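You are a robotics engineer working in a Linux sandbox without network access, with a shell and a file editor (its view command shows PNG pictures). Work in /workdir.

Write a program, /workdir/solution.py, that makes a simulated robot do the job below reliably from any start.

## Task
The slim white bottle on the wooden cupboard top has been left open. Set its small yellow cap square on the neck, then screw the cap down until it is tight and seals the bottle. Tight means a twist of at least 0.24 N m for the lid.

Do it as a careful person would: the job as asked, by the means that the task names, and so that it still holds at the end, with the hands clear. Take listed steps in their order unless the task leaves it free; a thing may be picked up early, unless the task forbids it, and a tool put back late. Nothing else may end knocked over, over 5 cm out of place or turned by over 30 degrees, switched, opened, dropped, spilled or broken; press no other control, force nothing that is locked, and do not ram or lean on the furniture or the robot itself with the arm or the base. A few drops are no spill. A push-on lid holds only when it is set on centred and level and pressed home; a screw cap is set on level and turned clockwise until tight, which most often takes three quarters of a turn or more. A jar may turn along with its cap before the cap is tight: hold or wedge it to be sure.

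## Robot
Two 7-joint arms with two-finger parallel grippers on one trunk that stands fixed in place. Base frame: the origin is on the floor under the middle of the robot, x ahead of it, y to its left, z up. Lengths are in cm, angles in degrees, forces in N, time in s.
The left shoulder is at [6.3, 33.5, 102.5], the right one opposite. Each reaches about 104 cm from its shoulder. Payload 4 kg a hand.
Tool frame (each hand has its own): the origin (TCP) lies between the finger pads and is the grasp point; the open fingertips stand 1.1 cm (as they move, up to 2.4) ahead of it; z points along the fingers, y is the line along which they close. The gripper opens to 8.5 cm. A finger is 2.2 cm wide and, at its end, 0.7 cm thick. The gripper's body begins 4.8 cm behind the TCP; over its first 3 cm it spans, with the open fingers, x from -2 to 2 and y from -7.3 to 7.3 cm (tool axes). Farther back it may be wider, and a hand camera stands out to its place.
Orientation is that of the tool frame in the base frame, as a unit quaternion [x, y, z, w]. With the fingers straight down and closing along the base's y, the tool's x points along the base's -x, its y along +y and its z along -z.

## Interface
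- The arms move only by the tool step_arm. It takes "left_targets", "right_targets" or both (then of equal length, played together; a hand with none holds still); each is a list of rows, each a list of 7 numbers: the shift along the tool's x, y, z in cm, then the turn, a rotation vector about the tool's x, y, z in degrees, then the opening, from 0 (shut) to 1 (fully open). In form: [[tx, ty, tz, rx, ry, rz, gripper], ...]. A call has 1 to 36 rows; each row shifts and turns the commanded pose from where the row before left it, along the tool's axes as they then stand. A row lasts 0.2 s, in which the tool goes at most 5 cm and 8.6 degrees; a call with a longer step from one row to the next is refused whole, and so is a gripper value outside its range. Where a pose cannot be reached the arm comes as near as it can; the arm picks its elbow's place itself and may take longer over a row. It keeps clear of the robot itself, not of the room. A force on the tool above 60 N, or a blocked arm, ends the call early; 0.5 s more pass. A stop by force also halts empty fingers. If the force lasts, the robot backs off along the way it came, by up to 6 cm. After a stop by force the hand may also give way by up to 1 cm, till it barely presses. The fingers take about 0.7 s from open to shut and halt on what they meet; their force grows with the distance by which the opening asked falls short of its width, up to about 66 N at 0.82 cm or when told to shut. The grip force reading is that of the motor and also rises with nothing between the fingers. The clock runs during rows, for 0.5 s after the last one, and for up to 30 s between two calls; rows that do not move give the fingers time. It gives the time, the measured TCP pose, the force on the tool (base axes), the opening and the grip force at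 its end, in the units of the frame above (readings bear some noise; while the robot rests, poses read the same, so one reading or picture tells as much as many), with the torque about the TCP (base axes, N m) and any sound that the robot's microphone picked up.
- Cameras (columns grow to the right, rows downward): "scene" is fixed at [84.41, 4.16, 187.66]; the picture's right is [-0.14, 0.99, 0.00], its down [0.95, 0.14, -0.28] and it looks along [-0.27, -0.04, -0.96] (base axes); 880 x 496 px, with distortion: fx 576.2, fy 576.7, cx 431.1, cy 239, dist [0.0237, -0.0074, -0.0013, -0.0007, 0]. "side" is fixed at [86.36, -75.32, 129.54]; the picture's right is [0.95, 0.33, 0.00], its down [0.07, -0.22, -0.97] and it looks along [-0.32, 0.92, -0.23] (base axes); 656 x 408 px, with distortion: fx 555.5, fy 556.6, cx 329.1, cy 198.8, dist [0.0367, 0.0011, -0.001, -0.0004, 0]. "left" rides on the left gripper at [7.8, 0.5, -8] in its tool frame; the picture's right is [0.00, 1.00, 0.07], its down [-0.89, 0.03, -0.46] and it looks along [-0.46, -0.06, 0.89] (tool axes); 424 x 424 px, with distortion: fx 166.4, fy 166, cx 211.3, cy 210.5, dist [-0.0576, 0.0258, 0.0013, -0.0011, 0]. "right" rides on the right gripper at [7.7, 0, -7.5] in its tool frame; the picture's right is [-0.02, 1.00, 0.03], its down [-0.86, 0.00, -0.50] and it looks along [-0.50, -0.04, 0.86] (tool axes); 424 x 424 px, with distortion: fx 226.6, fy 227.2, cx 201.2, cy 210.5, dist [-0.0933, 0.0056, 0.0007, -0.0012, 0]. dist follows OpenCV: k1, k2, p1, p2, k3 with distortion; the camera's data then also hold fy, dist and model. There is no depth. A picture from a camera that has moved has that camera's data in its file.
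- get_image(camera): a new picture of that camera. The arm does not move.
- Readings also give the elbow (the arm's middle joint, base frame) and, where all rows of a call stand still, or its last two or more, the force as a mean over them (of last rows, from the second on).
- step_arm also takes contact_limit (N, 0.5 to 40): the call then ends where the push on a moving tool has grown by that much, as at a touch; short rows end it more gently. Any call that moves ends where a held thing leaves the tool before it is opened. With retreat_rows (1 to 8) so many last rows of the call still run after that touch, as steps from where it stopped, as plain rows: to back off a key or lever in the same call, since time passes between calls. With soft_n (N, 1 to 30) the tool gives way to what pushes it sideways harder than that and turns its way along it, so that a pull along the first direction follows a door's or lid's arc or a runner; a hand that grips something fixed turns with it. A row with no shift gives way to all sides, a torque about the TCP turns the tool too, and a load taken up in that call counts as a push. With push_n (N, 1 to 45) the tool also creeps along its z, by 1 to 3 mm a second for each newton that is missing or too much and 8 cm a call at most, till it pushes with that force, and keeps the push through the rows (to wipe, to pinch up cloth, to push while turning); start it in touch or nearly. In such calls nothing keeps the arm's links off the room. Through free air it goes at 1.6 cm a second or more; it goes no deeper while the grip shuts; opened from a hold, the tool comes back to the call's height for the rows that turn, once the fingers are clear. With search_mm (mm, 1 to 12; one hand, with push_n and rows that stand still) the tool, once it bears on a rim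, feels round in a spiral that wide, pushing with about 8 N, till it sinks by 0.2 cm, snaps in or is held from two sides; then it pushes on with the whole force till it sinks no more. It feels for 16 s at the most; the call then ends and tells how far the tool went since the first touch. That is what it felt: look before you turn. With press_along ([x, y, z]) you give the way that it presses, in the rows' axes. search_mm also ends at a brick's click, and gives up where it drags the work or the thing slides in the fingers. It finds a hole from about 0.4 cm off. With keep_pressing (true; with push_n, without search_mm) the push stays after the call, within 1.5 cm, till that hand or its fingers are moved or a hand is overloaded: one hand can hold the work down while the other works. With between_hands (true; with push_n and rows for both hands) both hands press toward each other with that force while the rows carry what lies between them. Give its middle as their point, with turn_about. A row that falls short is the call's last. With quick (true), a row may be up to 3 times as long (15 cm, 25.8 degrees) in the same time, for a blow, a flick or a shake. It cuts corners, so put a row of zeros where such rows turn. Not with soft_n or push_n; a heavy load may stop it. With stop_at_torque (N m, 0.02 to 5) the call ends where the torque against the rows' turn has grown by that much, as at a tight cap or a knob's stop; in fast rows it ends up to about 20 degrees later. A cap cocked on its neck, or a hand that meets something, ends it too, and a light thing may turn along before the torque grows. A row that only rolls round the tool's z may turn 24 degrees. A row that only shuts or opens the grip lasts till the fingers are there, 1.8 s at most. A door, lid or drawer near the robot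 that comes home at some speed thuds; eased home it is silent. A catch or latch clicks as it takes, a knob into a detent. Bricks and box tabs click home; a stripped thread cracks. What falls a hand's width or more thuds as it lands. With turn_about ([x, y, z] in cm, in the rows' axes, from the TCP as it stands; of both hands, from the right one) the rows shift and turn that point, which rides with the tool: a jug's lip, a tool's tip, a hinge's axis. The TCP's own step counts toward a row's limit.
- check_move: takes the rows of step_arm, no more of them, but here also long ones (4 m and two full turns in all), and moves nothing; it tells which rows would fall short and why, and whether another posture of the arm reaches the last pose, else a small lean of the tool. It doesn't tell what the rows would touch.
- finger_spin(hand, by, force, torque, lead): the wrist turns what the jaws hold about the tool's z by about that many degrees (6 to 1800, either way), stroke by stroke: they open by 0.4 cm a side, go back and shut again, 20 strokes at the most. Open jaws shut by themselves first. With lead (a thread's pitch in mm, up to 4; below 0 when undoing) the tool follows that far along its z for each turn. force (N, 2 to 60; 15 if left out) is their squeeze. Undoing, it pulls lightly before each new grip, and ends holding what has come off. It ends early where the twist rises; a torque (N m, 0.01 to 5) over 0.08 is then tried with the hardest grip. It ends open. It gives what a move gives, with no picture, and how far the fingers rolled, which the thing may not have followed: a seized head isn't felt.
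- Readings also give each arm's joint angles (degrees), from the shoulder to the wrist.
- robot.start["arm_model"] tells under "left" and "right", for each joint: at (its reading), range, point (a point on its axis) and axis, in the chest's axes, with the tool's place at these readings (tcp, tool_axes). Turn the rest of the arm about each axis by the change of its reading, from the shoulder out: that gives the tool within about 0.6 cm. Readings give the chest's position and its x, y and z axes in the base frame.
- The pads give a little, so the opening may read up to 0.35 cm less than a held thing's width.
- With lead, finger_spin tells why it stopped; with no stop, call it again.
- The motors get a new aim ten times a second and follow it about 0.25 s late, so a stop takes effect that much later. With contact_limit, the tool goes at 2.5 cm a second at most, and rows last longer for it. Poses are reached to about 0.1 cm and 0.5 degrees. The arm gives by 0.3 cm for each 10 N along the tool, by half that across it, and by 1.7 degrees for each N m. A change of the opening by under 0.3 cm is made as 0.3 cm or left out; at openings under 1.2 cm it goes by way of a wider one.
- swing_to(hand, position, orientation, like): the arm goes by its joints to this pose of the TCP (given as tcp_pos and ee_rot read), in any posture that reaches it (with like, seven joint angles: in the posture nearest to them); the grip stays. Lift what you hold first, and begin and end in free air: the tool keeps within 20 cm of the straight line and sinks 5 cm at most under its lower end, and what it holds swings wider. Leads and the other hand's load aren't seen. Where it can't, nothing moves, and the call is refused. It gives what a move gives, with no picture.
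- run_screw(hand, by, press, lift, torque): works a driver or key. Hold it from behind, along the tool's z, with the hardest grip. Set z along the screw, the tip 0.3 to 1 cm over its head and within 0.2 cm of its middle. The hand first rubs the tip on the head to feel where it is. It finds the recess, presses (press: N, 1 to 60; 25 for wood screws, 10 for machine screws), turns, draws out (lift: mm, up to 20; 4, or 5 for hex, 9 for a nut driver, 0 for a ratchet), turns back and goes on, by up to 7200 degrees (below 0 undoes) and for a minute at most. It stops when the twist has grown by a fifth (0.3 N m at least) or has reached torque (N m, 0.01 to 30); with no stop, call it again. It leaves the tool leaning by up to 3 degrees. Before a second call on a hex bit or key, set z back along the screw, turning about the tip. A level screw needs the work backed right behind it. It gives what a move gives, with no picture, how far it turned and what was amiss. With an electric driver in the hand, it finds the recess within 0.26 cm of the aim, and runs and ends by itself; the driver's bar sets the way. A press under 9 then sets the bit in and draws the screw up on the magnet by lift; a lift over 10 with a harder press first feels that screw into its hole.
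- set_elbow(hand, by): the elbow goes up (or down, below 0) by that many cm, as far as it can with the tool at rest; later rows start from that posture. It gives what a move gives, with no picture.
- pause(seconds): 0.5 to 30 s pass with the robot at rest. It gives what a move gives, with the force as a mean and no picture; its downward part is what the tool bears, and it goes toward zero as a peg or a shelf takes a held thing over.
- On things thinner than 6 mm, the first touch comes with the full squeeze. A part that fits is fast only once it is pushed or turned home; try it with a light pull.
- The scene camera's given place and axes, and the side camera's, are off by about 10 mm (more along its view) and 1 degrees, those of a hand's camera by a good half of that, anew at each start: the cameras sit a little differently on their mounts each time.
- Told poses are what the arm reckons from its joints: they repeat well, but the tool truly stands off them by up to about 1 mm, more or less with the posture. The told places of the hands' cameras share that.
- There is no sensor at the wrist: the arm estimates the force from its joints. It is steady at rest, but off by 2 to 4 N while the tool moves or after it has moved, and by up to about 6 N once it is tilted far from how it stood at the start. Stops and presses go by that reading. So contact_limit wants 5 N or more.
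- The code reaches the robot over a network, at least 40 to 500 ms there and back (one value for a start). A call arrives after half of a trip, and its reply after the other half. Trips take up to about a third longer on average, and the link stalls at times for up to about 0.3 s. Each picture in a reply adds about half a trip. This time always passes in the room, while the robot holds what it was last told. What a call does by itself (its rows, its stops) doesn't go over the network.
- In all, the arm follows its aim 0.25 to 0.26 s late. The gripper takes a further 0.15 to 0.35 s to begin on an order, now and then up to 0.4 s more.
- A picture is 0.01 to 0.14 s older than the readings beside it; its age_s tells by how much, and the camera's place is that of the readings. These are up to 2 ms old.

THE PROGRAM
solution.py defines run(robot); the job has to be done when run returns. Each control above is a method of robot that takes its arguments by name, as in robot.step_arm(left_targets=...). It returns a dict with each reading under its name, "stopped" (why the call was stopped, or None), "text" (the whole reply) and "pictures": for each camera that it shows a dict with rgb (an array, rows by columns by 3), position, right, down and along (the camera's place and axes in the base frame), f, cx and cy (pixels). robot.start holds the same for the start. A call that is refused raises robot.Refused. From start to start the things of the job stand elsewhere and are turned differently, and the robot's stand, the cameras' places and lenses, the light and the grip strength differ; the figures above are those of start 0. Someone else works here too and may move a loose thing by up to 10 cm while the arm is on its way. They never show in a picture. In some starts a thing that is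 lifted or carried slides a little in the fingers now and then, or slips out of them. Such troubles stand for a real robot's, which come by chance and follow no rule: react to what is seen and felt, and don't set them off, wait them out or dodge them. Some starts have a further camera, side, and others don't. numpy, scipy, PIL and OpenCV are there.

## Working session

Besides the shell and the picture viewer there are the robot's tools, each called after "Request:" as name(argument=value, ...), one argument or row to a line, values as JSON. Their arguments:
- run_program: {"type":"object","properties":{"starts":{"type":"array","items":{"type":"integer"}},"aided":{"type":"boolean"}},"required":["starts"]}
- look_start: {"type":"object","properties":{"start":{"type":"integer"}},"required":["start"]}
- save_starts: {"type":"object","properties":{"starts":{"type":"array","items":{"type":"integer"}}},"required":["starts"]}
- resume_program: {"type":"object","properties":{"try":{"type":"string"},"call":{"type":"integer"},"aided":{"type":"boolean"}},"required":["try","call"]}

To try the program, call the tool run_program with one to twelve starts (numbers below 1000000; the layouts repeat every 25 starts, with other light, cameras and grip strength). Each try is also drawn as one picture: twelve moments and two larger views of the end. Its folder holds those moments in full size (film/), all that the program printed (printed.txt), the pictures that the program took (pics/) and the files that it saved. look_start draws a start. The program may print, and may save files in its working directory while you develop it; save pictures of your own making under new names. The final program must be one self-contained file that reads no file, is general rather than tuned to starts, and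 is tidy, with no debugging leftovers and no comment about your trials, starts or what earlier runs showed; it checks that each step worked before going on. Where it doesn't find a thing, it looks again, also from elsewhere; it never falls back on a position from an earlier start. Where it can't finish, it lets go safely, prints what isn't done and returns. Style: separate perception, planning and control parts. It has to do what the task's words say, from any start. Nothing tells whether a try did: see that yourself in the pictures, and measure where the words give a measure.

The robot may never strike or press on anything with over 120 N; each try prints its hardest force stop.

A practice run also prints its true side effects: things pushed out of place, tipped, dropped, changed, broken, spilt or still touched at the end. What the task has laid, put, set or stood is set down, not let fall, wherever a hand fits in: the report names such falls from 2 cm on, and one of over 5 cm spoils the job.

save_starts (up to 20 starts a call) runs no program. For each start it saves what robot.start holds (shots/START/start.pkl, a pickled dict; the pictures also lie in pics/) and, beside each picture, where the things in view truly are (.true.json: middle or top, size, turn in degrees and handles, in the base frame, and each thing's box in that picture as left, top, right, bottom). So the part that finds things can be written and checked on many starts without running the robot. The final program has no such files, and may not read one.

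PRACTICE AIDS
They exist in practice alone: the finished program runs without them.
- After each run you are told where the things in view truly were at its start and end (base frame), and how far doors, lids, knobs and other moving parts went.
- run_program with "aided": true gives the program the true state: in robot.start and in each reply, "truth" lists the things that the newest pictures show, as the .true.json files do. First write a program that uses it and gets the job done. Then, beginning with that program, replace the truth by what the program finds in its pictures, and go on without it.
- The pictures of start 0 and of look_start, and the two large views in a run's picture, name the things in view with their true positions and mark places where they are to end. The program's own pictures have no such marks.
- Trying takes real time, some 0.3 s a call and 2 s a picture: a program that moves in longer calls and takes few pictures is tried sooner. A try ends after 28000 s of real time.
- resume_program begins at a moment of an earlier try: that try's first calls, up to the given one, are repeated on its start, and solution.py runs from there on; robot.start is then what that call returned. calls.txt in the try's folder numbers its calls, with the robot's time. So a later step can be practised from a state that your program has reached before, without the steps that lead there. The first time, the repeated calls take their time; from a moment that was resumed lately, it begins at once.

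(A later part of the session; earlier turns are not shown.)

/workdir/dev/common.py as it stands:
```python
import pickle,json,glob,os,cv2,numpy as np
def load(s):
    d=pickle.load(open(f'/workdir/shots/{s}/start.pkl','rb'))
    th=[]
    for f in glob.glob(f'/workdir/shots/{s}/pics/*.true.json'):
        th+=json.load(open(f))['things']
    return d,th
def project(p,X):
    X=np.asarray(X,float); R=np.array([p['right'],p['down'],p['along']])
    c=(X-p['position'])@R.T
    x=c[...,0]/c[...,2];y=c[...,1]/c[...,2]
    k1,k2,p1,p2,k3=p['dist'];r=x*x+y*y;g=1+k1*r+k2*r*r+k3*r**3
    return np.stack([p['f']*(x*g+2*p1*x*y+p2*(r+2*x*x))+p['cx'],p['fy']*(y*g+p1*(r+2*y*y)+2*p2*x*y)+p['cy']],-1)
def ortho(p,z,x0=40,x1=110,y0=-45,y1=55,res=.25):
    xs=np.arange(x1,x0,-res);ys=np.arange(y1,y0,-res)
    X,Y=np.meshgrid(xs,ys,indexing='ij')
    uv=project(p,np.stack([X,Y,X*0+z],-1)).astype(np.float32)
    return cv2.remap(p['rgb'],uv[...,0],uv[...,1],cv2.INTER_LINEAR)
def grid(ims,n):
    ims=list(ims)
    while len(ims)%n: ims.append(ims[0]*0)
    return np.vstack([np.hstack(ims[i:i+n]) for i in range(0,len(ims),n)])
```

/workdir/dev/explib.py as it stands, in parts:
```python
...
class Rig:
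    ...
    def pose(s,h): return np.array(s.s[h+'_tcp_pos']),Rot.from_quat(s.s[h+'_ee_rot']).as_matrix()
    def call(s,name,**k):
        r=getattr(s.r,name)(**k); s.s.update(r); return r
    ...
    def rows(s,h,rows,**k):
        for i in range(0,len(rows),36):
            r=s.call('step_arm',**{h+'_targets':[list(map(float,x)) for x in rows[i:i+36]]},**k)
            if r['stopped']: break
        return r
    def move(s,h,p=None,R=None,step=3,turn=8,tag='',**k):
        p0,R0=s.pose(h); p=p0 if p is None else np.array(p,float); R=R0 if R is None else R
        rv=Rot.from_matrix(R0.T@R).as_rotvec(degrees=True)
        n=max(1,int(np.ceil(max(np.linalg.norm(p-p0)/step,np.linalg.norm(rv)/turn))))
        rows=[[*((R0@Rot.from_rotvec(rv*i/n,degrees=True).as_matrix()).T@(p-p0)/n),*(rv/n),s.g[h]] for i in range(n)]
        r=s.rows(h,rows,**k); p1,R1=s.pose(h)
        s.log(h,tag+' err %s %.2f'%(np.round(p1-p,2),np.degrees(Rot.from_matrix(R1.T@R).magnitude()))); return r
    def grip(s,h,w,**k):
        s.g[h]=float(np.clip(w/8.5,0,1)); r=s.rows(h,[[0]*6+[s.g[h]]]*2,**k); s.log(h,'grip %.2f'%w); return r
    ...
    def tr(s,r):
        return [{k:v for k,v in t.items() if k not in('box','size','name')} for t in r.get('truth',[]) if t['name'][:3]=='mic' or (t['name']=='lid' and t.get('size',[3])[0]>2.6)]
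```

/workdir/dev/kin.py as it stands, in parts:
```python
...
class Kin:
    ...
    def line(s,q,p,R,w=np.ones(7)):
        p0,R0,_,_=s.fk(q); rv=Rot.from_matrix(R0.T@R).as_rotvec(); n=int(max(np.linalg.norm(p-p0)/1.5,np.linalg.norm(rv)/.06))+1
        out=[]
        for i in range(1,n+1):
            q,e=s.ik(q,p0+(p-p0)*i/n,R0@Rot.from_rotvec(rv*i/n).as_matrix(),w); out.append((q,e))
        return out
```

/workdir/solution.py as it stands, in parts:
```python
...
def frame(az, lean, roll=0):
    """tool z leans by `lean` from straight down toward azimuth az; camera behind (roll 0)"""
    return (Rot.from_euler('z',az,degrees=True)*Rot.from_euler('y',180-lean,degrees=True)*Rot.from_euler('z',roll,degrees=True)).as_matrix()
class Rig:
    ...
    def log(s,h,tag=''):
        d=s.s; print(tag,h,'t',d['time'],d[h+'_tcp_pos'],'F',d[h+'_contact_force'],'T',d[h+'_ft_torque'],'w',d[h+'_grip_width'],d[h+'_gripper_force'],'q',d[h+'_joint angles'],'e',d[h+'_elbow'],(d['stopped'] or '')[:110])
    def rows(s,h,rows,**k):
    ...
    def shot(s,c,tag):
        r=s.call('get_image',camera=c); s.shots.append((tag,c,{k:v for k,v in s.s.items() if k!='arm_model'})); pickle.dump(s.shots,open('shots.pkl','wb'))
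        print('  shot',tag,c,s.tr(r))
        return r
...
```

Request:
resume_program(
  try="005_start0",
  call=78,
  aided=true,
)

```text
start 0: the program ran to its end; ended at 178 s after 55 calls; force stops 0; side effects: nail remover is still touched; nail remover/cap is still touched; picture: runs/006_start0/film.png
truly, at the start (base frame, cm): micellar water bottle middle [87.6, -4.3, 97.8], turned -103.0 degrees; teaspoon middle [65.6, -31.9, 91.8], turned 155.0 degrees; mug middle [65.2, -46.9, 95.9], turned -147.0 degrees; lid middle [75.5, -13.3, 92.0], turned 133.0 degrees
truly, at the end (base frame, cm): micellar water bottle middle [60.0, -12.0, 97.8], turned -132.0 degrees; lid middle [60.0, -12.0, 103.9], turned -179.0 degrees; teaspoon middle [65.6, -31.9, 91.8], turned 155.0 degrees; mug middle [65.2, -46.9, 95.9], turned -147.0 degrees; teapot lid middle [88.8, -35.8, 104.0], turned -164.0 degrees; teapot middle [89.2, -35.7, 97.1], turned -164.0 degrees; lid middle [95.9, 4.4, 98.6], turned -135.0 degrees; oil dropper bottle middle [95.9, 4.4, 95.1], turned -135.0 degrees; lid middle [97.3, 10.2, 98.6], turned -130.0 degrees; oil dropper bottle middle [97.3, 10.2, 95.1], turned -130.0 degrees
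6, 2.0, 5.4] L 0.16 R 2.75 52.1 [(97.8, -129.0, 0), (104.0, -127.0, 0)]
turn 105.42 -70.0 T -0.04 [1.2, 1.0, 5.7] L 0.17 R 2.75 51.3 [(97.8, -129.0, 0), (103.9, -137.0, 0)]
turn 105.41 -80.0 T 0.15 [0.4, 2.0, 6.5] L 0.23 R 2.75 51.8 [(97.8, -129.0, 0), (103.9, -147.0, 0)]
turn 105.4 -90.0 T 0.12 [0.1, 2.1, 6.3] L 0.21 R 2.75 51.2 [(97.8, -129.0, 0), (103.9, -157.0, 0)]
turn 105.39 -99.9 T 0.23 [-0.5, 1.0, 5.9] L 0.16 R 2.75 51.8 [(97.8, -129.0, 0), (103.9, -167.0, 0)]
turn 105.4 -109.1 T 0.54 [-0.4, 0.8, 5.1] L -0.19 R 2.75 51.6 [(97.8, -130.0, 0), (103.9, -176.0, 0)]
turn 105.39 -118.0 T 1.25 [1.8, 0.4, 6.4] L -1.03 R 2.75 51.4 [(97.8, -132.0, 0), (103.9, -179.0, 0)]
turn 105.38 -128.3 T 1.05 [1.7, 1.0, 5.6] L -1.0 R 2.73 39.7 [(97.8, -132.0, 0), (103.9, -179.0, 0)]
turn 105.36 -137.9 T 1.0 [0.8, 0.2, 5.8] L -1.12 R 2.75 41.2 [(97.8, -132.0, 0), (103.9, -179.0, 0)]
turn 105.35 -148.6 T 0.65 [-1.4, 1.9, 5.4] L -0.64 R 2.73 40.0 [(97.8, -132.0, 0), (103.9, -178.0, 0)]
turn 105.31 -158.0 T 1.31 [0.2, -0.1, 6.0] L -1.2 R 2.73 40.3 [(97.8, -132.0, 0), (103.9, -179.0, 0)]
turn 105.29 -168.5 T 1.08 [-0.9, -1.0, 5.6] L -0.97 R 2.75 42.1 [(97.8, -132.0, 0), (103.9, -179.0, 0)]
turn 105.28 -178.3 T 0.98 [-0.9, -0.8, 6.7] L -0.9 R 2.73 40.0 [(97.8, -132.0, 0), (103.9, -179.0, 0)]
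turn 105.26 172.2 T 1.1 [-1.6, -0.2, 6.4] L -0.95 R 2.75 41.0 [(97.8, -132.0, 0), (103.9, -179.0, 0)]
turn 105.25 161.7 T 0.91 [-1.2, 1.1, 6.5] L -0.69 R 2.73 40.5 [(97.8, -132.0, 0), (103.9, -179.0, 0)]
turn 105.23 152.1 T 1.02 [-1.4, 0.5, 5.4] L -0.91 R 2.73 39.2 [(97.8, -133.0, 0), (103.9, -179.0, 0)]
turn 105.2 141.9 T 0.98 [-1.1, 1.3, 6.7] L -0.81 R 2.75 41.4 [(97.8, -132.0, 0), (103.9, -179.0, 0)]
turn 105.19 131.7 T 0.99 [-1.9, 1.7, 5.6] L -0.85 R 2.73 40.0 [(97.8, -132.0, 0), (103.9, -179.0, 0)]
turn 105.17 122.1 T 1.13 [-0.9, 2.1, 5.4] L -1.05 R 2.73 40.5 [(97.8, -133.0, 0), (103.9, -179.0, 0)]
turn 105.15 111.8 T 0.93 [-1.1, 2.1, 5.1] L -0.87 R 2.75 40.7 [(97.8, -132.0, 0), (103.9, -179.0, 0)]
turn 105.14 102.1 T 1.03 [-1.0, 1.9, 5.3] L -0.88 R 2.73 40.2 [(97.8, -133.0, 0), (103.9, -179.0, 0)]
turn 105.13 91.9 T 1.12 [0.9, 2.9, 4.5] L -0.8 R 2.75 41.9 [(97.8, -133.0, 0), (103.9, -179.0, 0)]
turn 105.1 81.6 T 1.05 [2.0, 2.3, 6.6] L -0.64 R 2.73 40.1 [(97.8, -132.0, 0), (103.9, -179.0, 0)]
  shot turn left [{'centre': [60.0, -12.0, 97.8], 'yaw': -132.0, 'tilt': 0, 'foot_top_z': [91.1, 104.5]}, {'centre': [60.0, -12.0, 103.9], 'yaw': -179.0, 'tilt': 0, 'foot_top_z': [103.0, 104.8]}]
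```

```bash
cd /workdir; cat dev/explib.py > solution.py; cat >> solution.py <<'E'
def extra(r): return [l[:260] for l in r['text'].split('\n') if not l.startswith(('left_','right_','chest','time','right joints','left joints'))]
def run(robot):
    g=Rig(robot); g.g['right']=2.3/8.5
    Z=np.array([0,0,1.]); W=np.array([60.1,-11.95,91.1])
    def st(tag,r):
        e=extra(r); r=g.call('pause',seconds=.5); print(tag,r['time'],r['right_tcp_pos'],'%.1f'%np.degrees(np.arctan2(*-g.pose('right')[1][1::-1,0])),'T',r['right_ft_torque'][2],r['right_contact_force'],'L',r['left_ft_torque'][2],[(t['centre'],t['yaw'],t['tilt']) for t in g.tr(r)][1:],*e)
    g.log=lambda *a:None
    g.grip('left',3.85)
    for off in([.3,0,0],[-.25,.3,0],[0,0,0]):
        g.move('right',W+Z*16.6+off); 
        r=g.rows('right',[[0]*6+[g.g['right']]]*4,push_n=8,search_mm=5);st('search',r)
        if off[0]: g.move('right',g.pose('right')[0]+Z*2,step=.4)
    print([k for k in r if not k.startswith(('left_','right_'))])
    for i in range(2):
        st('turn',g.rows('right',[[0,0,0,0,0,4,g.g['right']]]*25,push_n=6,stop_at_torque=.3))
    g.grip('right',3.8);g.rows('right',[[0,0,0,0,0,-20,g.g['right']]]*10);g.grip('right',2.2)
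    for i in range(3):
        st('turn',g.rows('right',[[0,0,0,0,0,1.5,g.g['right']]]*36,push_n=6,stop_at_torque=.3))
E
```

```text
(no output)
```

Request:
resume_program(
  try="004_start0",
  call=44,
  aided=true,
)

```text
start 0: the program ran to its end; ended at 163 s after 25 calls; force stops 0; side effects: nail remover is still touched; nail remover/cap is still touched; picture: runs/007_start0/film.png
truly, at the start (base frame, cm): micellar water bottle middle [87.6, -4.3, 97.8], turned -103.0 degrees; teaspoon middle [65.6, -31.9, 91.8], turned 155.0 degrees; mug middle [65.2, -46.9, 95.9], turned -147.0 degrees; lid middle [75.5, -13.3, 92.0], turned 133.0 degrees
truly, at the end (base frame, cm): micellar water bottle middle [59.3, -12.3, 97.8], turned -131.0 degrees; lid middle [59.1, -12.3, 104.0], turned -82.0 degrees; teaspoon middle [65.6, -31.9, 91.8], turned 155.0 degrees; mug middle [65.2, -46.9, 95.9], turned -147.0 degrees; teapot lid middle [88.8, -35.8, 104.0], turned -164.0 degrees; teapot middle [89.2, -35.7, 97.1], turned -164.0 degrees; lid middle [95.9, 4.4, 98.6], turned -135.0 degrees; oil dropper bottle middle [95.9, 4.4, 95.1], turned -135.0 degrees; lid middle [97.3, 10.2, 98.6], turned -130.0 degrees; oil dropper bottle middle [97.3, 10.2, 95.1], turned -130.0 degrees
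search 72.7 [60.18, -11.78, 106.1] -0.1 T 0.12 [-1.5, -0.4, 0.2] L 0.14 [([60.1, -11.8, 104.2], 133.0, 0)] the right tool went since the first touch: [-0.19, 0.21, -1.14] stopped in row 4 (right hand): it sank and bears again, or is held from two sides; the commanded pose is now the measured one
search 86.0 [60.19, -11.81, 106.1] -0.1 T -0.01 [-1.4, 0.5, 1.0] L 0.15 [([60.1, -11.8, 104.2], 133.0, 0)] the right tool went since the first touch: [0.38, -0.19, -1.15] stopped in row 4 (right hand): it sank and bears again, or is held from two sides; the commanded pose is now the measured one
search 107.4 [59.55, -12.14, 106.12] -0.6 T 0.13 [6.4, 1.8, 7.1] L 0.22 [([59.6, -12.1, 104.2], 131.0, 1)] the right tool went since the first touch: [-0.5, -0.28, 0.01]
['stopped', 'text', 'time', "right joints allow a turn about the tool's z of", 'the right tool went since the first touch', 'chest position', 'chest axes', 'truth', 'pictures']
turn 114.0 [59.52, -12.21, 105.99] -100.7 T 0.0 [4.8, 0.8, 5.8] L 0.18 [([59.5, -12.1, 104.1], 31.0, 1)]
turn 121.1 [59.49, -12.16, 105.88] 159.8 T 0.15 [5.0, 0.7, 4.2] L 0.16 [([59.6, -12.1, 104.0], -69.0, 1)]
turn 142.9 [59.27, -11.65, 105.53] -54.3 T 0.1 [-1.2, 1.4, -0.8] L 0.14 [([59.8, -12.3, 104.1], 26.0, 1)] stopped in row 36 (right hand): the torque grew by the amount asked; the commanded pose is now the measured one
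turn 151.7 [59.61, -11.63, 105.48] -108.1 T 0.03 [6.3, 1.0, 6.8] L 0.14 [([59.4, -12.4, 104.1], -28.0, 2)]
turn 162.6 [59.87, -12.07, 105.45] -162.3 T 0.07 [11.6, -1.6, 6.1] L 0.17 [([59.1, -12.3, 104.0], -82.0, 2)]
```

```bash
cd /workdir/dev; python3 -c "
from common import *
S=pickle.load(open('/workdir/runs/004_start0/shots.pkl','rb'))
p=S[16][2]['pictures']['side']
def plane(p,o,u,x0,x1,z0,z1,res,step):
    xs=np.arange(x0,x1,res);zs=np.arange(z1,z0,-res)
    Z,X=np.meshgrid(zs,xs,indexing='ij')
    uv=project(p,o+X[...,None]*u+Z[...,None]*np.array([0,0,1.])).astype(np.float32)
    im=cv2.remap(p['rgb'],uv[...,0],uv[...,1],cv2.INTER_CUBIC)[...,::-1].copy()
    for x in range(x0,x1,step): cv2.putText(im,str(x),(int((x-x0)/res)-5,im.shape[0]-5),0,.35,(0,128,0))
    for z in range(z0,z1,step):
        cv2.putText(im,str(z),(0,int((z1-z)/res)+3),0,.35,(0,128,0))
        for x in range(x0,x1,step): cv2.circle(im,(int((x-x0)/res),int((z1-z)/res)),1,(0,255,0),-1)
    return im
a=plane(p,np.array([60,-12,108.6]),np.array([1.,0,0]),-14,10,-4,20,.04,2)
d,th=load(11); p=d['pictures']['scene']; o=np.array([87.5,-18.7,90.9])
d,th=load(4); p=d['pictures']['side']; o=np.array([71.8,-2.4,91.6])
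b=plane(p,o,np.array([1.,0,0]),-5,5,-2,16,.03,1)
c=cv2.resize(S[13][2]['pictures']['left']['rgb'][70:270,150:280,::-1],None,fx=3,fy=3,interpolation=cv2.INTER_CUBIC)
e=cv2.resize(S[14][2]['pictures']['right']['rgb'][130:330,150:280,::-1],None,fx=3,fy=3,interpolation=cv2.INTER_CUBIC)
cv2.imwrite('/tmp/o.png',np.hstack([a[:600],b[:600],c,e]))
"
```

```text
(no output)
```

View /tmp/o.png

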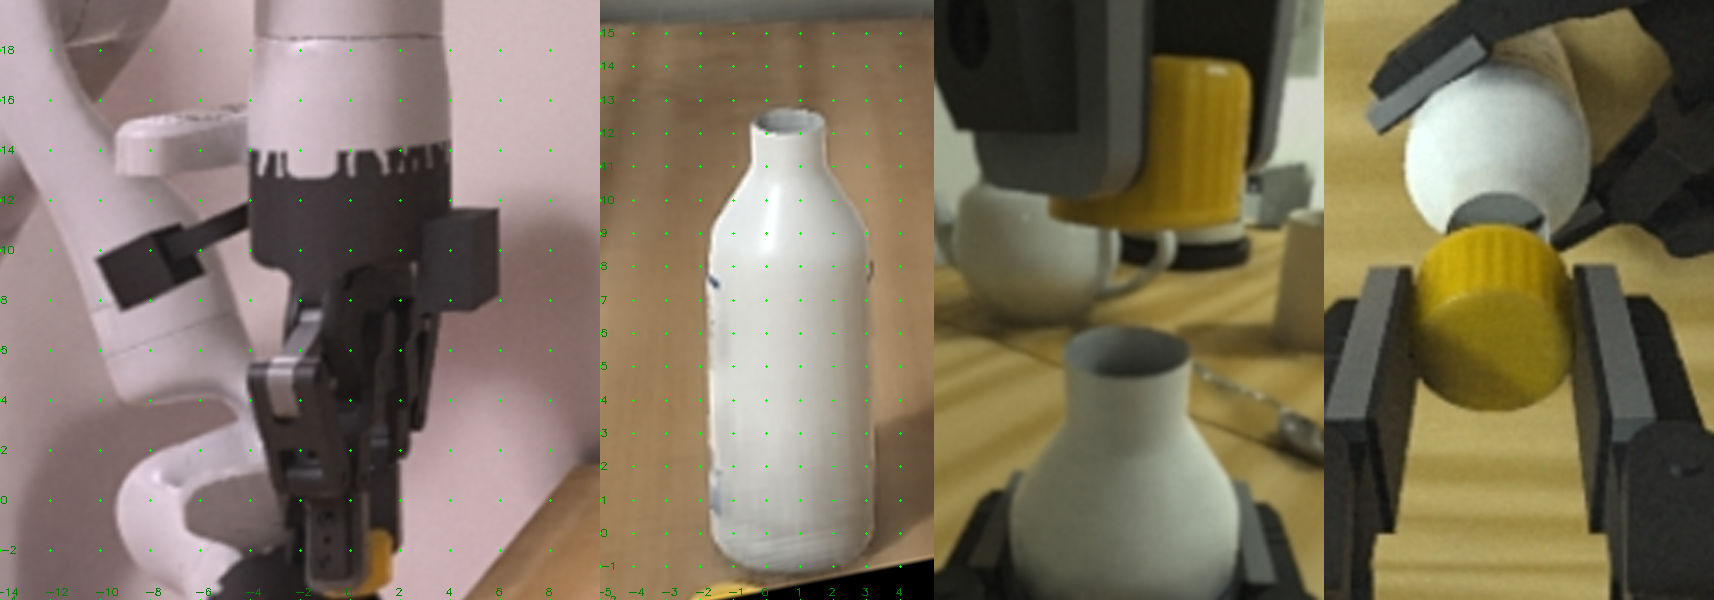

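```bash
cd /workdir/dev; cat > per.py <<'E'
import cv2
import numpy as np
from scipy.ndimage import map_coordinates
from scipy.optimize import least_squares
from scipy.spatial.transform import Rotation
UP=np.array([0,0,1.])
def rotation(vector):
    return Rotation.from_rotvec(vector, degrees=True).as_matrix()
def fingertip_reach(opening):
    return np.sqrt(5.715 ** 2 - (opening / 2 - 0.56) ** 2) - 3.264

class View:
    def __init__(self, picture, tcp, axes, opening, mount=np.zeros(6)):
        self.picture, self.tcp, self.axes, self.opening = picture, tcp, axes, opening
        self.rgb = picture["rgb"].astype(np.float32)
        self.set_mount(mount)
    def set_mount(self, mount):
        told = np.array([self.picture[k] for k in ("right", "down", "along")]).T
        self.position = self.picture["position"] + self.axes @ mount[:3]
        self.camera_axes = rotation(self.axes @ mount[3:]) @ told
    def project(self, points):
        local = (points - self.position) @ self.camera_axes
        depth = np.maximum(local[..., 2], 1e-3)
        x, y = np.clip(local[..., 0] / depth, -1.7, 1.7), np.clip(local[..., 1] / depth, -1.7, 1.7)
        p = self.picture
        k1, k2, p1, p2, k3 = p.get("dist", np.zeros(5))
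        r2 = np.minimum(x * x + y * y, 2.0)
        gain = 1 + r2 * (k1 + r2 * (k2 + r2 * k3))
        u = x * gain + 2 * p1 * x * y + p2 * (r2 + 2 * x * x)
        v = y * gain + 2 * p2 * x * y + p1 * (r2 + 2 * y * y)
        return np.stack([p["f"] * u + p["cx"], p.get("fy", p["f"]) * v + p["cy"]], -1)

def sample(image, pixels):
    return map_coordinates(image, [pixels[..., 1], pixels[..., 0]], order=1, mode="nearest")

def outline(view, corners):
    pixels = view.project(corners)
    first = cv2.convexHull(pixels.astype(np.float32), returnPoints=False).ravel()
    second = np.roll(first, -1)
    sides = pixels[second] - pixels[first]
    lengths = np.linalg.norm(sides, axis=1) + 1e-9
    ends = np.cumsum(lengths)
    stations = (np.arange(80) + 0.5) / 80 * ends[-1]
    side = np.searchsorted(ends, stations)
    share = (ends[side] - stations) / lengths[side]
    mix = np.zeros((len(stations), len(corners)))
    mix[np.arange(len(stations)), first[side]] += share
    mix[np.arange(len(stations)), second[side]] += 1 - share
    normals = sides[side][:, ::-1] * [1, -1] / lengths[side, None]
    return mix, normals

def find_edges(feature, pixels, normals, reach):
    offsets = np.arange(-reach - 1, reach + 1.01, 0.25)
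    profile = sample(feature, pixels[:, None] + offsets[:, None] * normals[:, None])
    fall = profile[:, :-8] - profile[:, 8:]
    offsets = offsets[4:-4]
    best = fall.argmax(axis=1)
    strength = fall.max(axis=1)
    weight = np.maximum(fall - 0.6 * strength[:, None], 0) * (np.abs(offsets - offsets[best, None]) <= 1.5)
    shift = (weight * offsets).sum(axis=1) / (weight.sum(axis=1) + 1e-9)
    strength[(best == 0) | (best == len(offsets) - 1)] = 0
    return pixels + shift[:, None] * normals, strength

def pad_shape(opening, side, dw=0,dt=0,dx=0,c=.3):
    tip = fingertip_reach(opening)
    face = [(s * x, tip - back) for s in (-1, 1) for x, back in ((1.1+dx-c, 0), (1.1+dx-.3*c, 0.3*c), (1.1+dx, c), (1.1+dx, 3.6))]
    return np.array([[x, side * (opening / 2 + t+dw), z] for x, z in face for t in (0, 0.7+dt)])

def calibrate(views):
    spread = np.array([0.5] * 3 + [0.5] * 3)
    probes = []
    for view in views:
        view.set_mount(np.zeros(6))
        dark = cv2.GaussianBlur(view.rgb[..., 2] - 2 * view.rgb[..., 0], (0, 0), 0.7)
        for side in (-1, 1):
            pad = pad_shape(view.opening, side)
            mix, normals = outline(view, view.tcp + pad @ view.axes.T)
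            local = mix @ pad
            back = fingertip_reach(view.opening) - local[:, 2]
            bare = np.where(local[:, 0] > 0, back < 0.9, back < 3.0)
            probes.append((view, dark, view.tcp + local[bare] @ view.axes.T, normals[bare]))
    steps = np.arange(-1.35, 1.36, 0.15)
    shifts = np.stack(np.meshgrid(steps, steps, steps), -1).reshape(-1, 3)
    score = 0
    for view, dark, points, normals in probes:
        pixels = view.project(points - (shifts @ view.axes.T)[:, None])
        score = score + np.clip(sample(dark, pixels - 2 * normals) - sample(dark, pixels + 2 * normals), -60, 60).mean(axis=1)
    mount = np.r_[shifts[np.argmax(score)], 0, 0, 0]
    for reach in (4, 3, 2):
        found = []
        for view, dark, points, normals in probes:
            view.set_mount(mount)
            found.append(find_edges(dark, view.project(points), normals, reach))
        def residuals(m):
            out = [m / spread]
            for (view, _, points, normals), (edges, strength) in zip(probes, found):
                view.set_mount(m)
                out.append(((view.project(points) - edges) * normals).sum(axis=1) * (strength > 12))
            return np.concatenate(out)
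        sol = least_squares(residuals, mount, loss="soft_l1", f_scale=0.5); mount=sol.x
    return mount, sol.fun[6:], probes, found
E
cat > t_cal.py <<'E'
from per import *; from common import load,grid
np.set_printoptions(precision=2,suppress=True,linewidth=200)
M=[];RR=[];ims=[]
for s in range(40):
  d,_=load(s)
  for h in('left','right'):
    v=View(d['pictures'][h],np.array(d[h+'_tcp_pos']),Rotation.from_quat(d[h+'_ee_rot']).as_matrix(),d[h+'_grip_width'])
    m,r,pr,f=calibrate([v]); M.append(np.r_[m,np.std(r),np.mean(r!=0)])
    L=np.vstack([(p[2]-v.tcp)@v.axes for p in pr]); RR.append(np.c_[L,r])
M=np.array(M); print(M.mean(0),M.std(0),M.min(0),M.max(0),sep='\n')
RR=np.vstack(RR);RR[:,1]=abs(RR[:,1]);RR=RR[RR[:,3]!=0]
import collections;b=collections.defaultdict(list)
for r in RR: b[tuple(np.round(r[:3]/[.4,.25,.6]).astype(int))].append(r)
for k in sorted(b):
    if len(b[k])>30: print(np.mean(b[k],0),np.std(b[k],0)[3].round(2),len(b[k]))
E
time python3 t_cal.py
```

```text
[-0.07  0.03  0.09 -0.04  0.43 -0.    0.35  0.99]
[0.43 0.36 0.57 0.29 0.31 0.27 0.06 0.02]
[-1.06 -1.37 -1.18 -0.72 -0.06 -0.81  0.25  0.9 ]
[1.07 0.86 1.56 0.64 1.46 0.62 0.61 1.  ]
[-1.1   4.26 -1.71  0.13] 0.22 429
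[-1.1   4.26 -1.21  0.2 ] 0.19 642
[-1.1   4.26 -0.61  0.24] 0.16 638
[-1.1   4.26 -0.01  0.29] 0.14 641
[-1.1   4.26  0.58  0.33] 0.17 638
[-1.03  4.26  0.95  0.37] 0.17 149
[-0.82  4.26  1.07  0.03] 0.23 332
[-0.42  4.26  1.09 -0.42] 0.17 322
[-0.01  4.26  1.09 -0.42] 0.16 321
[ 0.4   4.26  1.09 -0.41] 0.16 317
[ 0.79  4.26  1.07 -0.1 ] 0.3 289
[1.01 4.32 1.   0.49] 0.22 123
[1.01 4.5  1.   0.58] 0.25 240
[1.01 4.75 1.   0.23] 0.32 253
[1.1  4.96 0.24 0.28] 0.4 113
[1.1  4.96 0.58 0.39] 0.33 578
[1.02 4.94 0.98 0.38] 0.32 139
real	0m6.712s
user	0m5.612s
sys	0m0.891s
```

```bash
cd /workdir/dev; cat > t_cal2.py <<'E'
import per
from per import *; from common import load,grid
np.set_printoptions(precision=3,suppress=True,linewidth=200)
V=[]
for s in range(40):
  d,_=load(s)
  for h in('left','right'): V.append(View(d['pictures'][h],np.array(d[h+'_tcp_pos']),Rotation.from_quat(d[h+'_ee_rot']).as_matrix(),d[h+'_grip_width']))
for c,dx,dt in((.4,0,0),(.5,0,0),(.6,0,0),(.45,-.04,0),(.45,0,-.04),(.45,-.04,-.04),(.45,.03,0)):
    def ps(opening,side):
        tip=fingertip_reach(opening);a=np.radians([0,30,60,90])
        face=[(s*x,tip-b) for s in(-1,1) for x,b in [*zip(1.1+dx-c+c*np.sin(a),c-c*np.cos(a)),(1.1+dx,3.6)]]
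        return np.array([[x,side*(opening/2+t),z] for x,z in face for t in(0,.7+dt)])
    per.pad_shape=ps
    M=np.array([np.r_[m,np.sqrt(np.mean(r**2))] for m,r,_,_ in (calibrate([v]) for v in V)])
    print(c,dx,dt,M.mean(0),M.std(0)[3:6])
E
python3 t_cal2.py
```

```text
0.4 0 0 [-0.061  0.028  0.086 -0.045  0.25  -0.006  0.304] [0.304 0.204 0.269]
0.5 0 0 [-0.058  0.026  0.073 -0.052  0.127 -0.01   0.27 ] [0.311 0.097 0.269]
0.6 0 0 [-0.059  0.026  0.05  -0.051  0.051 -0.012  0.297] [0.313 0.063 0.265]
0.45 -0.04 0 [-0.017  0.027  0.081 -0.049 -0.064 -0.008  0.211] [0.315 0.089 0.264]
0.45 0 -0.04 [-0.053  0.026  0.099 -0.053  0.076 -0.011  0.203] [0.31  0.082 0.268]
0.45 -0.04 -0.04 [-0.01   0.026  0.106 -0.047 -0.208 -0.012  0.236] [0.315 0.185 0.264]
0.45 0.03 0 [-0.106  0.029  0.065 -0.043  0.489 -0.004  0.419] [0.3   0.377 0.27 ]
```

```bash
mkdir -p /workdir/src; cd /workdir/src; cat > 0_head.py <<'E'
"""Set the yellow cap on the open white bottle and screw it tight.

The left hand takes the bottle from the side, stands it where the right hand can work on it from
above, and holds it. The right hand fetches the cap, seats it on the neck and turns it until both
arms feel the twist. Then the bottle goes back to its place.

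Lengths are in cm, angles in degrees, forces in N, twists in N m; places are in the base frame.
"""
import itertools
from dataclasses import dataclass

import cv2
import numpy as np
from scipy import ndimage
from scipy.optimize import least_squares
from scipy.spatial import cKDTree
from scipy.spatial.transform import Rotation

CAP_RADIUS, CAP_HEIGHT = 1.4, 1.8
BOTTLE_RADIUS, BOTTLE_HEIGHT, NECK_RADIUS = 2.4, 13.3, 1.1
FULL_OPENING = 8.5
UP = np.array([0.0, 0.0, 1.0])


class Setback(Exception):
    """A step did not work out; it may be tried again."""


class Failure(Exception):
    """The job cannot be finished."""


# ------------------------------------------------------------------------------------------------
# Geometry
# ------------------------------------------------------------------------------------------------

def rotation(vector):
    return Rotation.from_rotvec(vector, degrees=True).as_matrix()


def turn_between(start, goal):
    """The shortest rotation vector that takes one direction into the other."""
    return Rotation.align_vectors([goal], [start])[0].as_rotvec(degrees=True)


def tool_axes(heading, lean, roll=0.0):
    """Tool axes with the fingers leaning from straight down toward a compass heading.

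    With roll 0 the hand's camera is on the underside, with roll 180 on top.
    """
    return Rotation.from_euler("ZYZ", [heading, 180 - lean, roll], degrees=True).as_matrix()


def heading_of(vector):
    return np.degrees(np.arctan2(vector[1], vector[0]))


def level_direction(heading):
    return np.array([np.cos(np.radians(heading)), np.sin(np.radians(heading)), 0.0])


def level_distance(a, b):
    return np.linalg.norm((a - b)[..., :2], axis=-1)


def at_height(point, height):
    return np.array([point[0], point[1], height])


def lattice(*axes):
    return np.stack(np.meshgrid(*axes, indexing="ij"), -1).reshape(-1, len(axes)).astype(float)


def fingertip_reach(opening):
    """How far the fingertips stand ahead of the TCP: they advance as the linkage closes."""
    return np.sqrt(5.715 ** 2 - (opening / 2 - 0.56) ** 2) - 3.264


def revolve(profile):
    """Corners of a round body about z, from (radius, height) pairs."""
    angles = np.linspace(0, 2 * np.pi, 36, endpoint=False)
    return np.array([[r * np.cos(a), r * np.sin(a), h] for r, h in profile for a in angles])


def meeting_point(origins, directions):
    """The point nearest to some rays, and its distance from the farthest of them."""
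    across = [np.eye(3) - np.outer(d, d) / (d @ d) for d in directions]
    point = np.linalg.lstsq(sum(across), sum(a @ o for a, o in zip(across, origins)), rcond=None)[0]
    return point, max(np.linalg.norm(a @ (point - o)) for a, o in zip(across, origins))


E
cat > 1_perception.py <<'E'
# ------------------------------------------------------------------------------------------------
# Perception
# ------------------------------------------------------------------------------------------------

CAP_SHAPE = revolve([(CAP_RADIUS, -CAP_HEIGHT / 2), (CAP_RADIUS, CAP_HEIGHT / 2 - 0.15),
                     (CAP_RADIUS - 0.15, CAP_HEIGHT / 2)])
BODY_SHAPE = revolve([(2.1, 0.0), (BOTTLE_RADIUS, 0.5), (BOTTLE_RADIUS, 9.3), (2.2, 10.1),
                      (NECK_RADIUS, 11.9)])
NECK_SHAPE = revolve([(NECK_RADIUS, 11.9), (NECK_RADIUS, BOTTLE_HEIGHT)])
MOUTH_SHAPE = revolve([(NECK_RADIUS, 0.0)])
SEARCH_X, SEARCH_Y, SEARCH_Z = (46.0, 104.0), (-45.0, 45.0), (84.0, 98.0)


class View:
    """A picture from a hand's camera, with the camera's corrected place and axes."""

    def __init__(self, picture, position, axes):
        self.picture, self.position, self.axes = picture, position, axes
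        self.rgb = cv2.GaussianBlur(np.asarray(picture["rgb"], np.float32), (0, 0), 0.7)
        self.focal = np.array([picture["f"], picture.get("fy", picture["f"])])
        self.centre = np.array([picture["cx"], picture["cy"]])
        self.distortion = np.array(picture.get("dist", np.zeros(5)), float)

    def project(self, points):
        local = (points - self.position) @ self.axes
        depth = np.maximum(local[..., 2], 1e-2)
        x, y = np.clip(local[..., 0] / depth, -5, 5), np.clip(local[..., 1] / depth, -5, 5)
        k1, k2, p1, p2, k3 = self.distortion
        r2 = np.minimum(x * x + y * y, 2.5)
        gain = 1 + r2 * (k1 + r2 * (k2 + r2 * k3))
        u = x * gain + 2 * p1 * x * y + p2 * (r2 + 2 * x * x)
        v = y * gain + 2 * p2 * x * y + p1 * (r2 + 2 * y * y)
        return np.stack([u, v], -1) * self.focal + self.centre

    def ray(self, pixel):
        ideal = ((np.asarray(pixel, float) - self.centre) / self.focal).reshape(1, 1, 2)
        return self.axes @ np.append(cv2.undistortPoints(ideal, np.eye(3), self.distortion), 1)

    def shows(self, pixels):
        return np.all((pixels >= 0) & (pixels <= np.array(self.rgb.shape[1::-1]) - 1), axis=-1)

    def read(self, image, points):
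        """The image's values where the points appear; zero outside the picture."""
        pixels = self.project(points)
        return sample(image, pixels) * self.shows(pixels)

    def colours(self):
        """Warm (red and green) and blue levels of each pixel, as multiples of the wood's."""
        warm, blue = self.rgb[..., :2].mean(axis=2) + 4, self.rgb[..., 2] + 4
        spots = lattice(np.arange(56, 95), np.arange(-25, 30), [np.mean(SEARCH_Z)])
        warms, blues = self.read(warm, spots), self.read(blue, spots)
        excess = warms - blues
        wood = excess > 0.5 * np.percentile(excess[excess > 0], 90) if np.any(excess > 0) else None
        if wood is None:
            return warm / warm.mean(), blue / blue.mean()
        level = np.median(warms[wood])
        return warm / level, blue / (level * np.median(blues[wood] / warms[wood]))

    def yellowness(self):
        """Zero on the wood, lit or shaded; above zero on the cap, below on white things."""
        warm, blue = self.colours()
        return warm - blue

    def paleness(self):
        """From 0 on the wood to 1 on things that are neither wood-coloured nor dark."""
        warm, blue = self.colours()
        return np.clip((blue / warm - 1.1) / 0.25, 0, 1) * np.clip((blue - 0.8) / 0.4, 0, 1)


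def sample(image, pixels):
    return ndimage.map_coordinates(image, [pixels[..., 1], pixels[..., 0]], order=1, mode="nearest")


def outline(view, corners, count=64):
    """Even stations round a convex body's outline, as mixes of its corners, and their normals."""
    pixels = view.project(corners)
    first = cv2.convexHull(pixels.astype(np.float32), returnPoints=False).ravel()
    second = np.roll(first, -1)
    sides = pixels[second] - pixels[first]
    lengths = np.linalg.norm(sides, axis=1) + 1e-9
    ends = np.cumsum(lengths)
    stations = (np.arange(count) + 0.5) / count * ends[-1]
    side = np.searchsorted(ends, stations)
    share = (ends[side] - stations) / lengths[side]
    mix = np.zeros((count, len(corners)))
    mix[np.arange(count), first[side]] += share
    mix[np.arange(count), second[side]] += 1 - share
    return mix, sides[side][:, ::-1] * [1, -1] / lengths[side, None]


def find_edges(image, pixels, normals, reach):
    """Where the image falls most steeply along each normal, and by how much."""
    offsets = np.arange(-reach - 1, reach + 1.01, 0.25)
    profile = sample(image, pixels[:, None] + offsets[:, None] * normals[:, None])
    fall, offsets = profile[:, :-8] - profile[:, 8:], offsets[4:-4]
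    best, strength = fall.argmax(axis=1), fall.max(axis=1)
    weight = np.maximum(fall - 0.6 * strength[:, None], 0)
    weight *= np.abs(offsets - offsets[best, None]) <= 1.5
    shift = (weight * offsets).sum(axis=1) / (weight.sum(axis=1) + 1e-9)
    strength[(best == 0) | (best == len(offsets) - 1)] = 0
    return pixels + shift[:, None] * normals, strength


def fit_outline(layers, shape, guess, spread, search):
    """Fit a body's outline to the edges in some images.

    layers holds (view, image) pairs; the body is brighter there than its surroundings, by about 1.
    shape(parameters) gives the corners of its convex parts; the first three parameters shift it.
    spread is how far each parameter is likely off the guess, search how far to shift at first.
    Returns the parameters and the share of the outline that lies on an edge.
    """
    def trace(parameters):
        return [(view, image, index, *outline(view, part))
                for view, image in layers for index, part in enumerate(shape(parameters))]

    def misses(parameters, traces, edges):
        parts = shape(parameters)
        return np.concatenate([((view.project(mix @ parts[index]) - edge) * normals).sum(axis=1)
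                               for (view, _, index, mix, normals), edge in zip(traces, edges)])

    guess = np.asarray(guess, float)
    shifts = lattice(*(np.linspace(-s, s, 21 if s else 1) for s in search))
    contrast = -0.01 * ((shifts / np.maximum(search, 1e-6)) ** 2).sum(axis=1)
    for view, image, index, mix, normals in trace(guess):
        pixels, step = view.project(mix[::2] @ shape(guess)[index] + shifts[:, None]), 2 * normals[::2]
        contrast += np.clip(sample(image, pixels - step) - sample(image, pixels + step), -0.5, 0.5).mean(axis=1)
    parameters = guess.copy()
    parameters[:3] += shifts[np.argmax(contrast)]

    for reach in (5, 4, 3, 2):
        traces, parts = trace(parameters), shape(parameters)
        edges, strengths = zip(*(find_edges(image, view.project(mix @ parts[index]), normals, reach)
                                 for view, image, index, mix, normals in traces))
        trust = np.clip((np.concatenate(strengths) - 0.08) / 0.1, 0, 1)
        parameters = least_squares(
            lambda p: np.append(misses(p, traces, edges) * trust, (p - guess) / spread),
            parameters, loss="soft_l1", f_scale=0.3).x
    return parameters, np.mean((np.abs(misses(parameters, traces, edges)) < 1) & (trust > 0.3))


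def pad_shape(opening, side):
    """Corners of one finger's pad, in the tool frame."""
    tip, arc = fingertip_reach(opening), np.radians([0, 30, 60, 90])
    rim = [*zip(0.63 + 0.45 * np.sin(arc), 0.45 - 0.45 * np.cos(arc)), (1.08, 3.6)]
    return np.array([[sign * x, side * (opening / 2 + depth), tip - back]
                     for x, back in rim for sign in (-1, 1) for depth in (0, 0.67)])


def find_mount_error(views, opening):
    """The turn and shift that put a camera where it sees its own open fingers from.

    The views are given in the tool frame, and so is the result.
    """
    pads, eye = [pad_shape(opening, side) for side in (-1, 1)], views[0].position
    layers = [(view, (view.rgb[..., 2] - 2 * view.rgb[..., 0]) / 120) for view in views]
    error, support = fit_outline(
        layers, lambda p: [(pad + p[:3] - eye) @ rotation(p[3:]) + eye for pad in pads],
        np.zeros(6), [0.6] * 3 + [0.3] * 3, [1.8] * 3)
    if support < 0.2:
        raise Setback("a hand's camera does not show the fingers clearly")
    return rotation(error[3:]), -error[:3]


def yellow_rays(view):
    """Rays toward the compact yellow patches in a view, the yellowest first."""
    warm, blue = view.colours()
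    yellow = cv2.GaussianBlur(np.maximum(warm - 1.25 * blue, 0), (0, 0), 1.0)
    rays = []
    for _ in range(6):
        peak = np.unravel_index(np.argmax(yellow), yellow.shape)
        if yellow[peak] < 0.12:
            break
        labels, _ = ndimage.label(yellow > 0.45 * yellow[peak])
        patch = labels == labels[peak]
        rays.append((view.ray(ndimage.center_of_mass(patch)[::-1]), patch.sum()))
        yellow[ndimage.binary_dilation(patch, iterations=3)] = 0
    return rays


def is_cap_sized(view, area, centre):
    hull = cv2.convexHull(view.project(CAP_SHAPE + centre).astype(np.float32))
    inside = all(low < c < high for c, (low, high) in zip(centre, (SEARCH_X, SEARCH_Y, SEARCH_Z)))
    return inside and 0.4 < area / (cv2.contourArea(hull) + 1) < 1.8


def find_cap(view, table):
    """The middle of the cap where it lies on the top, or None."""
    for ray, area in yellow_rays(view):
        if ray[2] > -0.1:
            continue
        centre = view.position + ray * (table + CAP_HEIGHT / 2 - view.position[2]) / ray[2]
        if is_cap_sized(view, area, centre):
            centre, support = fit_outline([(view, view.yellowness())], lambda p: [CAP_SHAPE + p],
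                                          centre, [1, 1, 0.001], [0.6, 0.6, 0])
            if support > 0.5:
                return centre
    return None


def measure_cap(views, centre, axis, hinge):
    """Middle and axis of a cap near a known pose, from which it may have tipped about hinge."""
    upright = CAP_SHAPE @ rotation(turn_between(UP, axis)).T
    fits = [fit_outline([(view, np.maximum(view.yellowness(), -0.1))],
                        lambda p: [upright @ rotation(hinge * p[3]).T + p[:3]],
                        np.append(centre, 0), [0.3, 0.3, 0.3, 5], [0.8] * 3) for view in views]
    middle, miss = meeting_point([view.position for view in views],
                                 [fit[:3] - view.position for view, (fit, _) in zip(views, fits)])
    if miss > 0.3 or min(support for _, support in fits) < 0.25:
        raise Setback("the cap is not seen where it should be")
    return middle, rotation(hinge * fits[0][0][3]) @ axis


def measure_mouth(views, guess):
    """The middle of the bottle's mouth, a dark disc in the white neck."""
    fits = [fit_outline([(view, -view.colours()[1])], lambda p: [MOUTH_SHAPE + p],
                        guess, [0.3] * 3, [0.7] * 3) for view in views]
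    middle, miss = meeting_point([view.position for view in views],
                                 [fit - view.position for view, (fit, _) in zip(views, fits)])
    if miss > 0.3 or min(support for _, support in fits) < 0.25:
        raise Setback("the bottle's mouth is not seen where it should be")
    return middle


def bottle_likeness(view, feet):
    """How much a view looks like a slim pale upright body at each place, from about 0 to 1."""
    pale = view.paleness()
    sideways = np.cross(feet - view.position, UP)
    sideways /= np.linalg.norm(sideways, axis=1, keepdims=True) + 1e-9
    nearer = np.cross(sideways, UP)

    def band(side, heights):
        return np.mean([view.read(pale, feet + side * sideways + h * UP) for h in heights], axis=0)

    heights = (1.5, 4, 6.5, 9)
    body = np.minimum(band(-1.3, heights), band(1.3, heights))
    flanks = (band(-3.6, heights) + band(3.6, heights)) / 2
    foot = view.read(pale, feet + 1.2 * nearer + 0.5 * UP) - view.read(pale, feet + 4.2 * nearer)
    neck = band(0, (11, 12)) - band(0, (16,))
    return 0.7 * (body - flanks) + 0.15 * foot + 0.15 * neck


def find_bottle(views, table=None):
    """The middle of the standing bottle's foot, or None. Two views also give the top's height."""
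    heights = np.arange(*SEARCH_Z) if table is None else [table]
    feet = lattice(np.arange(*SEARCH_X), np.arange(*SEARCH_Y), heights)
    likeness = np.array([bottle_likeness(view, feet) for view in views])
    best = np.argmax(likeness.mean(axis=0))
    if likeness[:, best].min() < 0.3:
        return None
    slack = 1.0 if table is None else 0.0
    foot, support = fit_outline([(view, -view.yellowness()) for view in views],
                                lambda p: [BODY_SHAPE + p, NECK_SHAPE + p],
                                feet[best], [1, 1, slack + 0.001], [1.5, 1.5, slack])
    return foot if support > 0.25 else None


@dataclass
class Worktop:
    """The cupboard top: its height, front edge (x = front + slant * y) and cluttered spots."""
    height: float
    front: float
    slant: float
    clutter: np.ndarray

    def depth_of(self, points):
        return points[..., 0] - self.front - self.slant * points[..., 1]


def find_front_edge(views, table):
    """The line along which the wood ends and the cupboard's painted front begins."""
    lines = lattice(np.arange(40, 66, 0.25), np.arange(-0.25, 0.25, 0.01))
    ys = np.arange(-25.0, 35.0, 2.0)
    points = np.stack(np.broadcast_arrays(lines[:, :1] + lines[:, 1:] * ys, ys, table - 1.8), -1)
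    step, contrast = np.array([0.7, 0, 0]), 0
    for view in views:
        pale = view.paleness()
        contrast += (view.read(pale, points - step) - view.read(pale, points + step)).mean(axis=1)
    return lines[np.argmax(contrast)]


def find_clutter(views, top, bottle):
    """Spots on the top where no view shows bare wood, other than the bottle's own."""
    xs, ys = np.arange(*SEARCH_X), np.arange(*SEARCH_Y)
    spots = lattice(xs, ys, [top.height + 1])
    bare, other = np.zeros(len(spots), bool), np.zeros(len(spots), bool)
    for view in views:
        warm, blue = view.colours()
        wood = (blue < 1.25 * warm).astype(np.float32)
        unexplained = 1 - wood
        hull = cv2.convexHull(view.project(revolve([(3.4, -0.7), (3.4, 14.5)]) + bottle).astype(np.int32))
        cv2.fillConvexPoly(unexplained, hull, 0)
        bare |= view.read(wood, spots) > 0.7
        other |= view.read(unexplained, spots) > 0.3
    taken = (other & ~bare & (top.depth_of(spots) > 2)).reshape(len(xs), len(ys))
    return spots[ndimage.binary_opening(taken, np.ones((2, 2))).ravel()] - UP


E
cat > 2_planning.py <<'E'
# ------------------------------------------------------------------------------------------------
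# Planning
# ------------------------------------------------------------------------------------------------

SHOULDERS = {"left": np.array([6.0, 33.3, 102.5]), "right": np.array([6.0, -33.3, 102.5])}
WRIST_TO_TCP = 31.0
WRIST_RANGE = (27.0, 71.8)
HOLD_HEIGHT, HOLD_LEAN = 7.5, 85.0
BOTTLE_APPROACH = ((8.0, 12.0), (7.0, 5.0), (4.0, 0.5), (0.0, 0.0))
CAP_OPENING, RELEASE_OPENING = 5.2, 4.4
HOVER_GAP = 2.2
TRANSIT_HEIGHT = 24.0


@dataclass
class Pose:
    position: np.ndarray
    axes: np.ndarray

    def shifted(self, shift):
        return Pose(self.position + shift, self.axes)

    def backed_to(self, height):
        """The pose drawn back along the fingers until the TCP is at that height."""
        return self.shifted(self.axes[:, 2] * (height - self.position[2]) / self.axes[2, 2])

    def place_of(self, local):
        return self.position + local @ self.axes.T

    def local(self, place):
        return (place - self.position) @ self.axes


LEFT_LOOKOUTS = [Pose(np.array([58.0, 14.0, 118.0]), tool_axes(-35, 70, 180)),
                 Pose(np.array([64.0, 22.0, 120.0]), tool_axes(-30, 65, 180))]
LEFT_POSTURE = [60, 10, 58, 119, 70, -35, -55]
RIGHT_LOOKOUTS = [Pose(np.array([48.0, -16.0, 122.0]), tool_axes(5, 32)),
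                  Pose(np.array([58.0, -32.0, 122.0]), tool_axes(-10, 20)),
                  Pose(np.array([62.0, -10.0, 122.0]), tool_axes(10, 25))]


def hand_boxes(opening):
    """Lower and upper corners of the boxes that enclose a hand, in its tool frame."""
    half = opening / 2
    boxes = np.array([(-1.1, 1.1, half + 0.8, -2, fingertip_reach(opening)),  # pads
                      (-2, 2, half + 2.5, -4.5, -1),                          # finger links
                      (-2, 2, max(6.4, half + 3.1), -9, -4.5),                # knuckles
                      (-4.3, 4.3, 4.3, -36, -9),                              # wrist
                      (4, 10.3, 2, -12, -8),                                  # camera
                      (4, 9.4, 4.6, -16.5, -13),                              # sensor head
                      (-5.6, -3, 2, -12.5, -8)])                              # connector
    return boxes[:, [0, 2, 3]] * [1, -1, 1], boxes[:, [1, 2, 4]]


def hand_balls(pose, opening):
    """A hand as an obstacle: rows of x, y, z and radius."""
    points = [lattice(*(np.linspace(a + 1, b - 1, int((b - a) / 2.5) + 1) for a, b in zip(low, high)))
              for low, high in zip(*hand_boxes(opening))]
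    return np.pad(pose.place_of(np.vstack(points)), ((0, 0), (0, 1)), constant_values=1.2)


def bottle_balls(foot):
    sizes = [(h, BOTTLE_RADIUS) for h in (1, 3, 5, 7, 9)] + [(11.3, 1.6), (12.6, 1.4)]
    return np.array([[*(foot + h * UP), radius] for h, radius in sizes])


def clutter_balls(top):
    """Clutter of unknown height, taken to be as tall as a mug."""
    return np.array([[*(spot + h * UP), 0.8] for spot in top.clutter for h in (2, 5.5, 9)]).reshape(-1, 4)


def clearance(pose, opening, balls):
    """The least distance between a hand and some obstacles."""
    balls = balls[level_distance(balls[:, :3], pose.position) < 30]
    low, high = hand_boxes(opening)
    local = pose.local(balls[:, :3])[:, None]
    gaps = np.linalg.norm(local - np.clip(local, low, high), axis=2) - balls[:, 3:]
    return gaps.min(initial=10.0)


def wrist_of(pose):
    return pose.position - WRIST_TO_TCP * pose.axes[:, 2]


def overreach(side, pose):
    """By how much a pose is too near or too far for that arm."""
    stretch = np.linalg.norm(wrist_of(pose) - SHOULDERS[side])
    return max(WRIST_RANGE[0] - stretch, stretch - WRIST_RANGE[1], 0)


def shortfall(value, wanted):
    return np.maximum(wanted - value, 0)


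def easy_hold_heading(foot):
    """The left hand points along its arm when far out, and more across it when near."""
    reach = foot - SHOULDERS["left"]
    return heading_of(reach) - np.interp(np.hypot(*reach[:2]), [65, 90], [20, 8])


def hold_pose(foot, heading=None, back=0.0, rise=0.0):
    """The left hand round the bottle, or so far back from it and above."""
    heading = easy_hold_heading(foot) if heading is None else heading
    return Pose(foot + (HOLD_HEIGHT + rise) * UP - back * level_direction(heading),
                tool_axes(heading, HOLD_LEAN, 180))


def plan_hold_heading(foot, top):
    """The heading from which to take the bottle. The wrist stays inside the shoulder's line."""
    clutter, easy = clutter_balls(top), easy_hold_heading(foot)

    def cost(heading):
        poses = [hold_pose(foot, heading, *stage) for stage in BOTTLE_APPROACH]
        return abs(heading - easy) + max(100 * overreach("left", pose)
                                         + 30 * shortfall(SHOULDERS["left"][1] + 5, wrist_of(pose)[1])
                                         + 15 * shortfall(clearance(pose, FULL_OPENING, clutter), 2)
                                         for pose in poses)

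    heading = min(easy + np.arange(-30, 31, 3), key=cost)
    if overreach("left", hold_pose(foot, heading)) > 1.5:
        raise Failure("the bottle is out of the left hand's reach")
    return heading


def lowest_fingertip(pose, opening):
    """The height of the lowest point of the fingertips, whose corners are rounded."""
    return pose.place_of(np.vstack([pad_shape(opening, side) for side in (-1, 1)]))[:, 2].min()


def pinch_pose(centre, floor, axes):
    """The right hand round the cap, its shut fingertips just above floor."""
    pose = Pose(centre + 0.3 * UP, axes)
    return pose.backed_to(pose.position[2] + floor + 0.3 - lowest_fingertip(pose, 2 * CAP_RADIUS))


def seating_heading(hold):
    """The right hand's heading at which both cameras see the cap, from well apart."""
    return heading_of(hold.axes[:, 2]) + 48


def cap_pinches(cap, top):
    """The ways to take the cap from the top, as (cost, pose), the cheapest first."""
    clutter, outward = clutter_balls(top), heading_of(cap - SHOULDERS["right"])
    pinches = []
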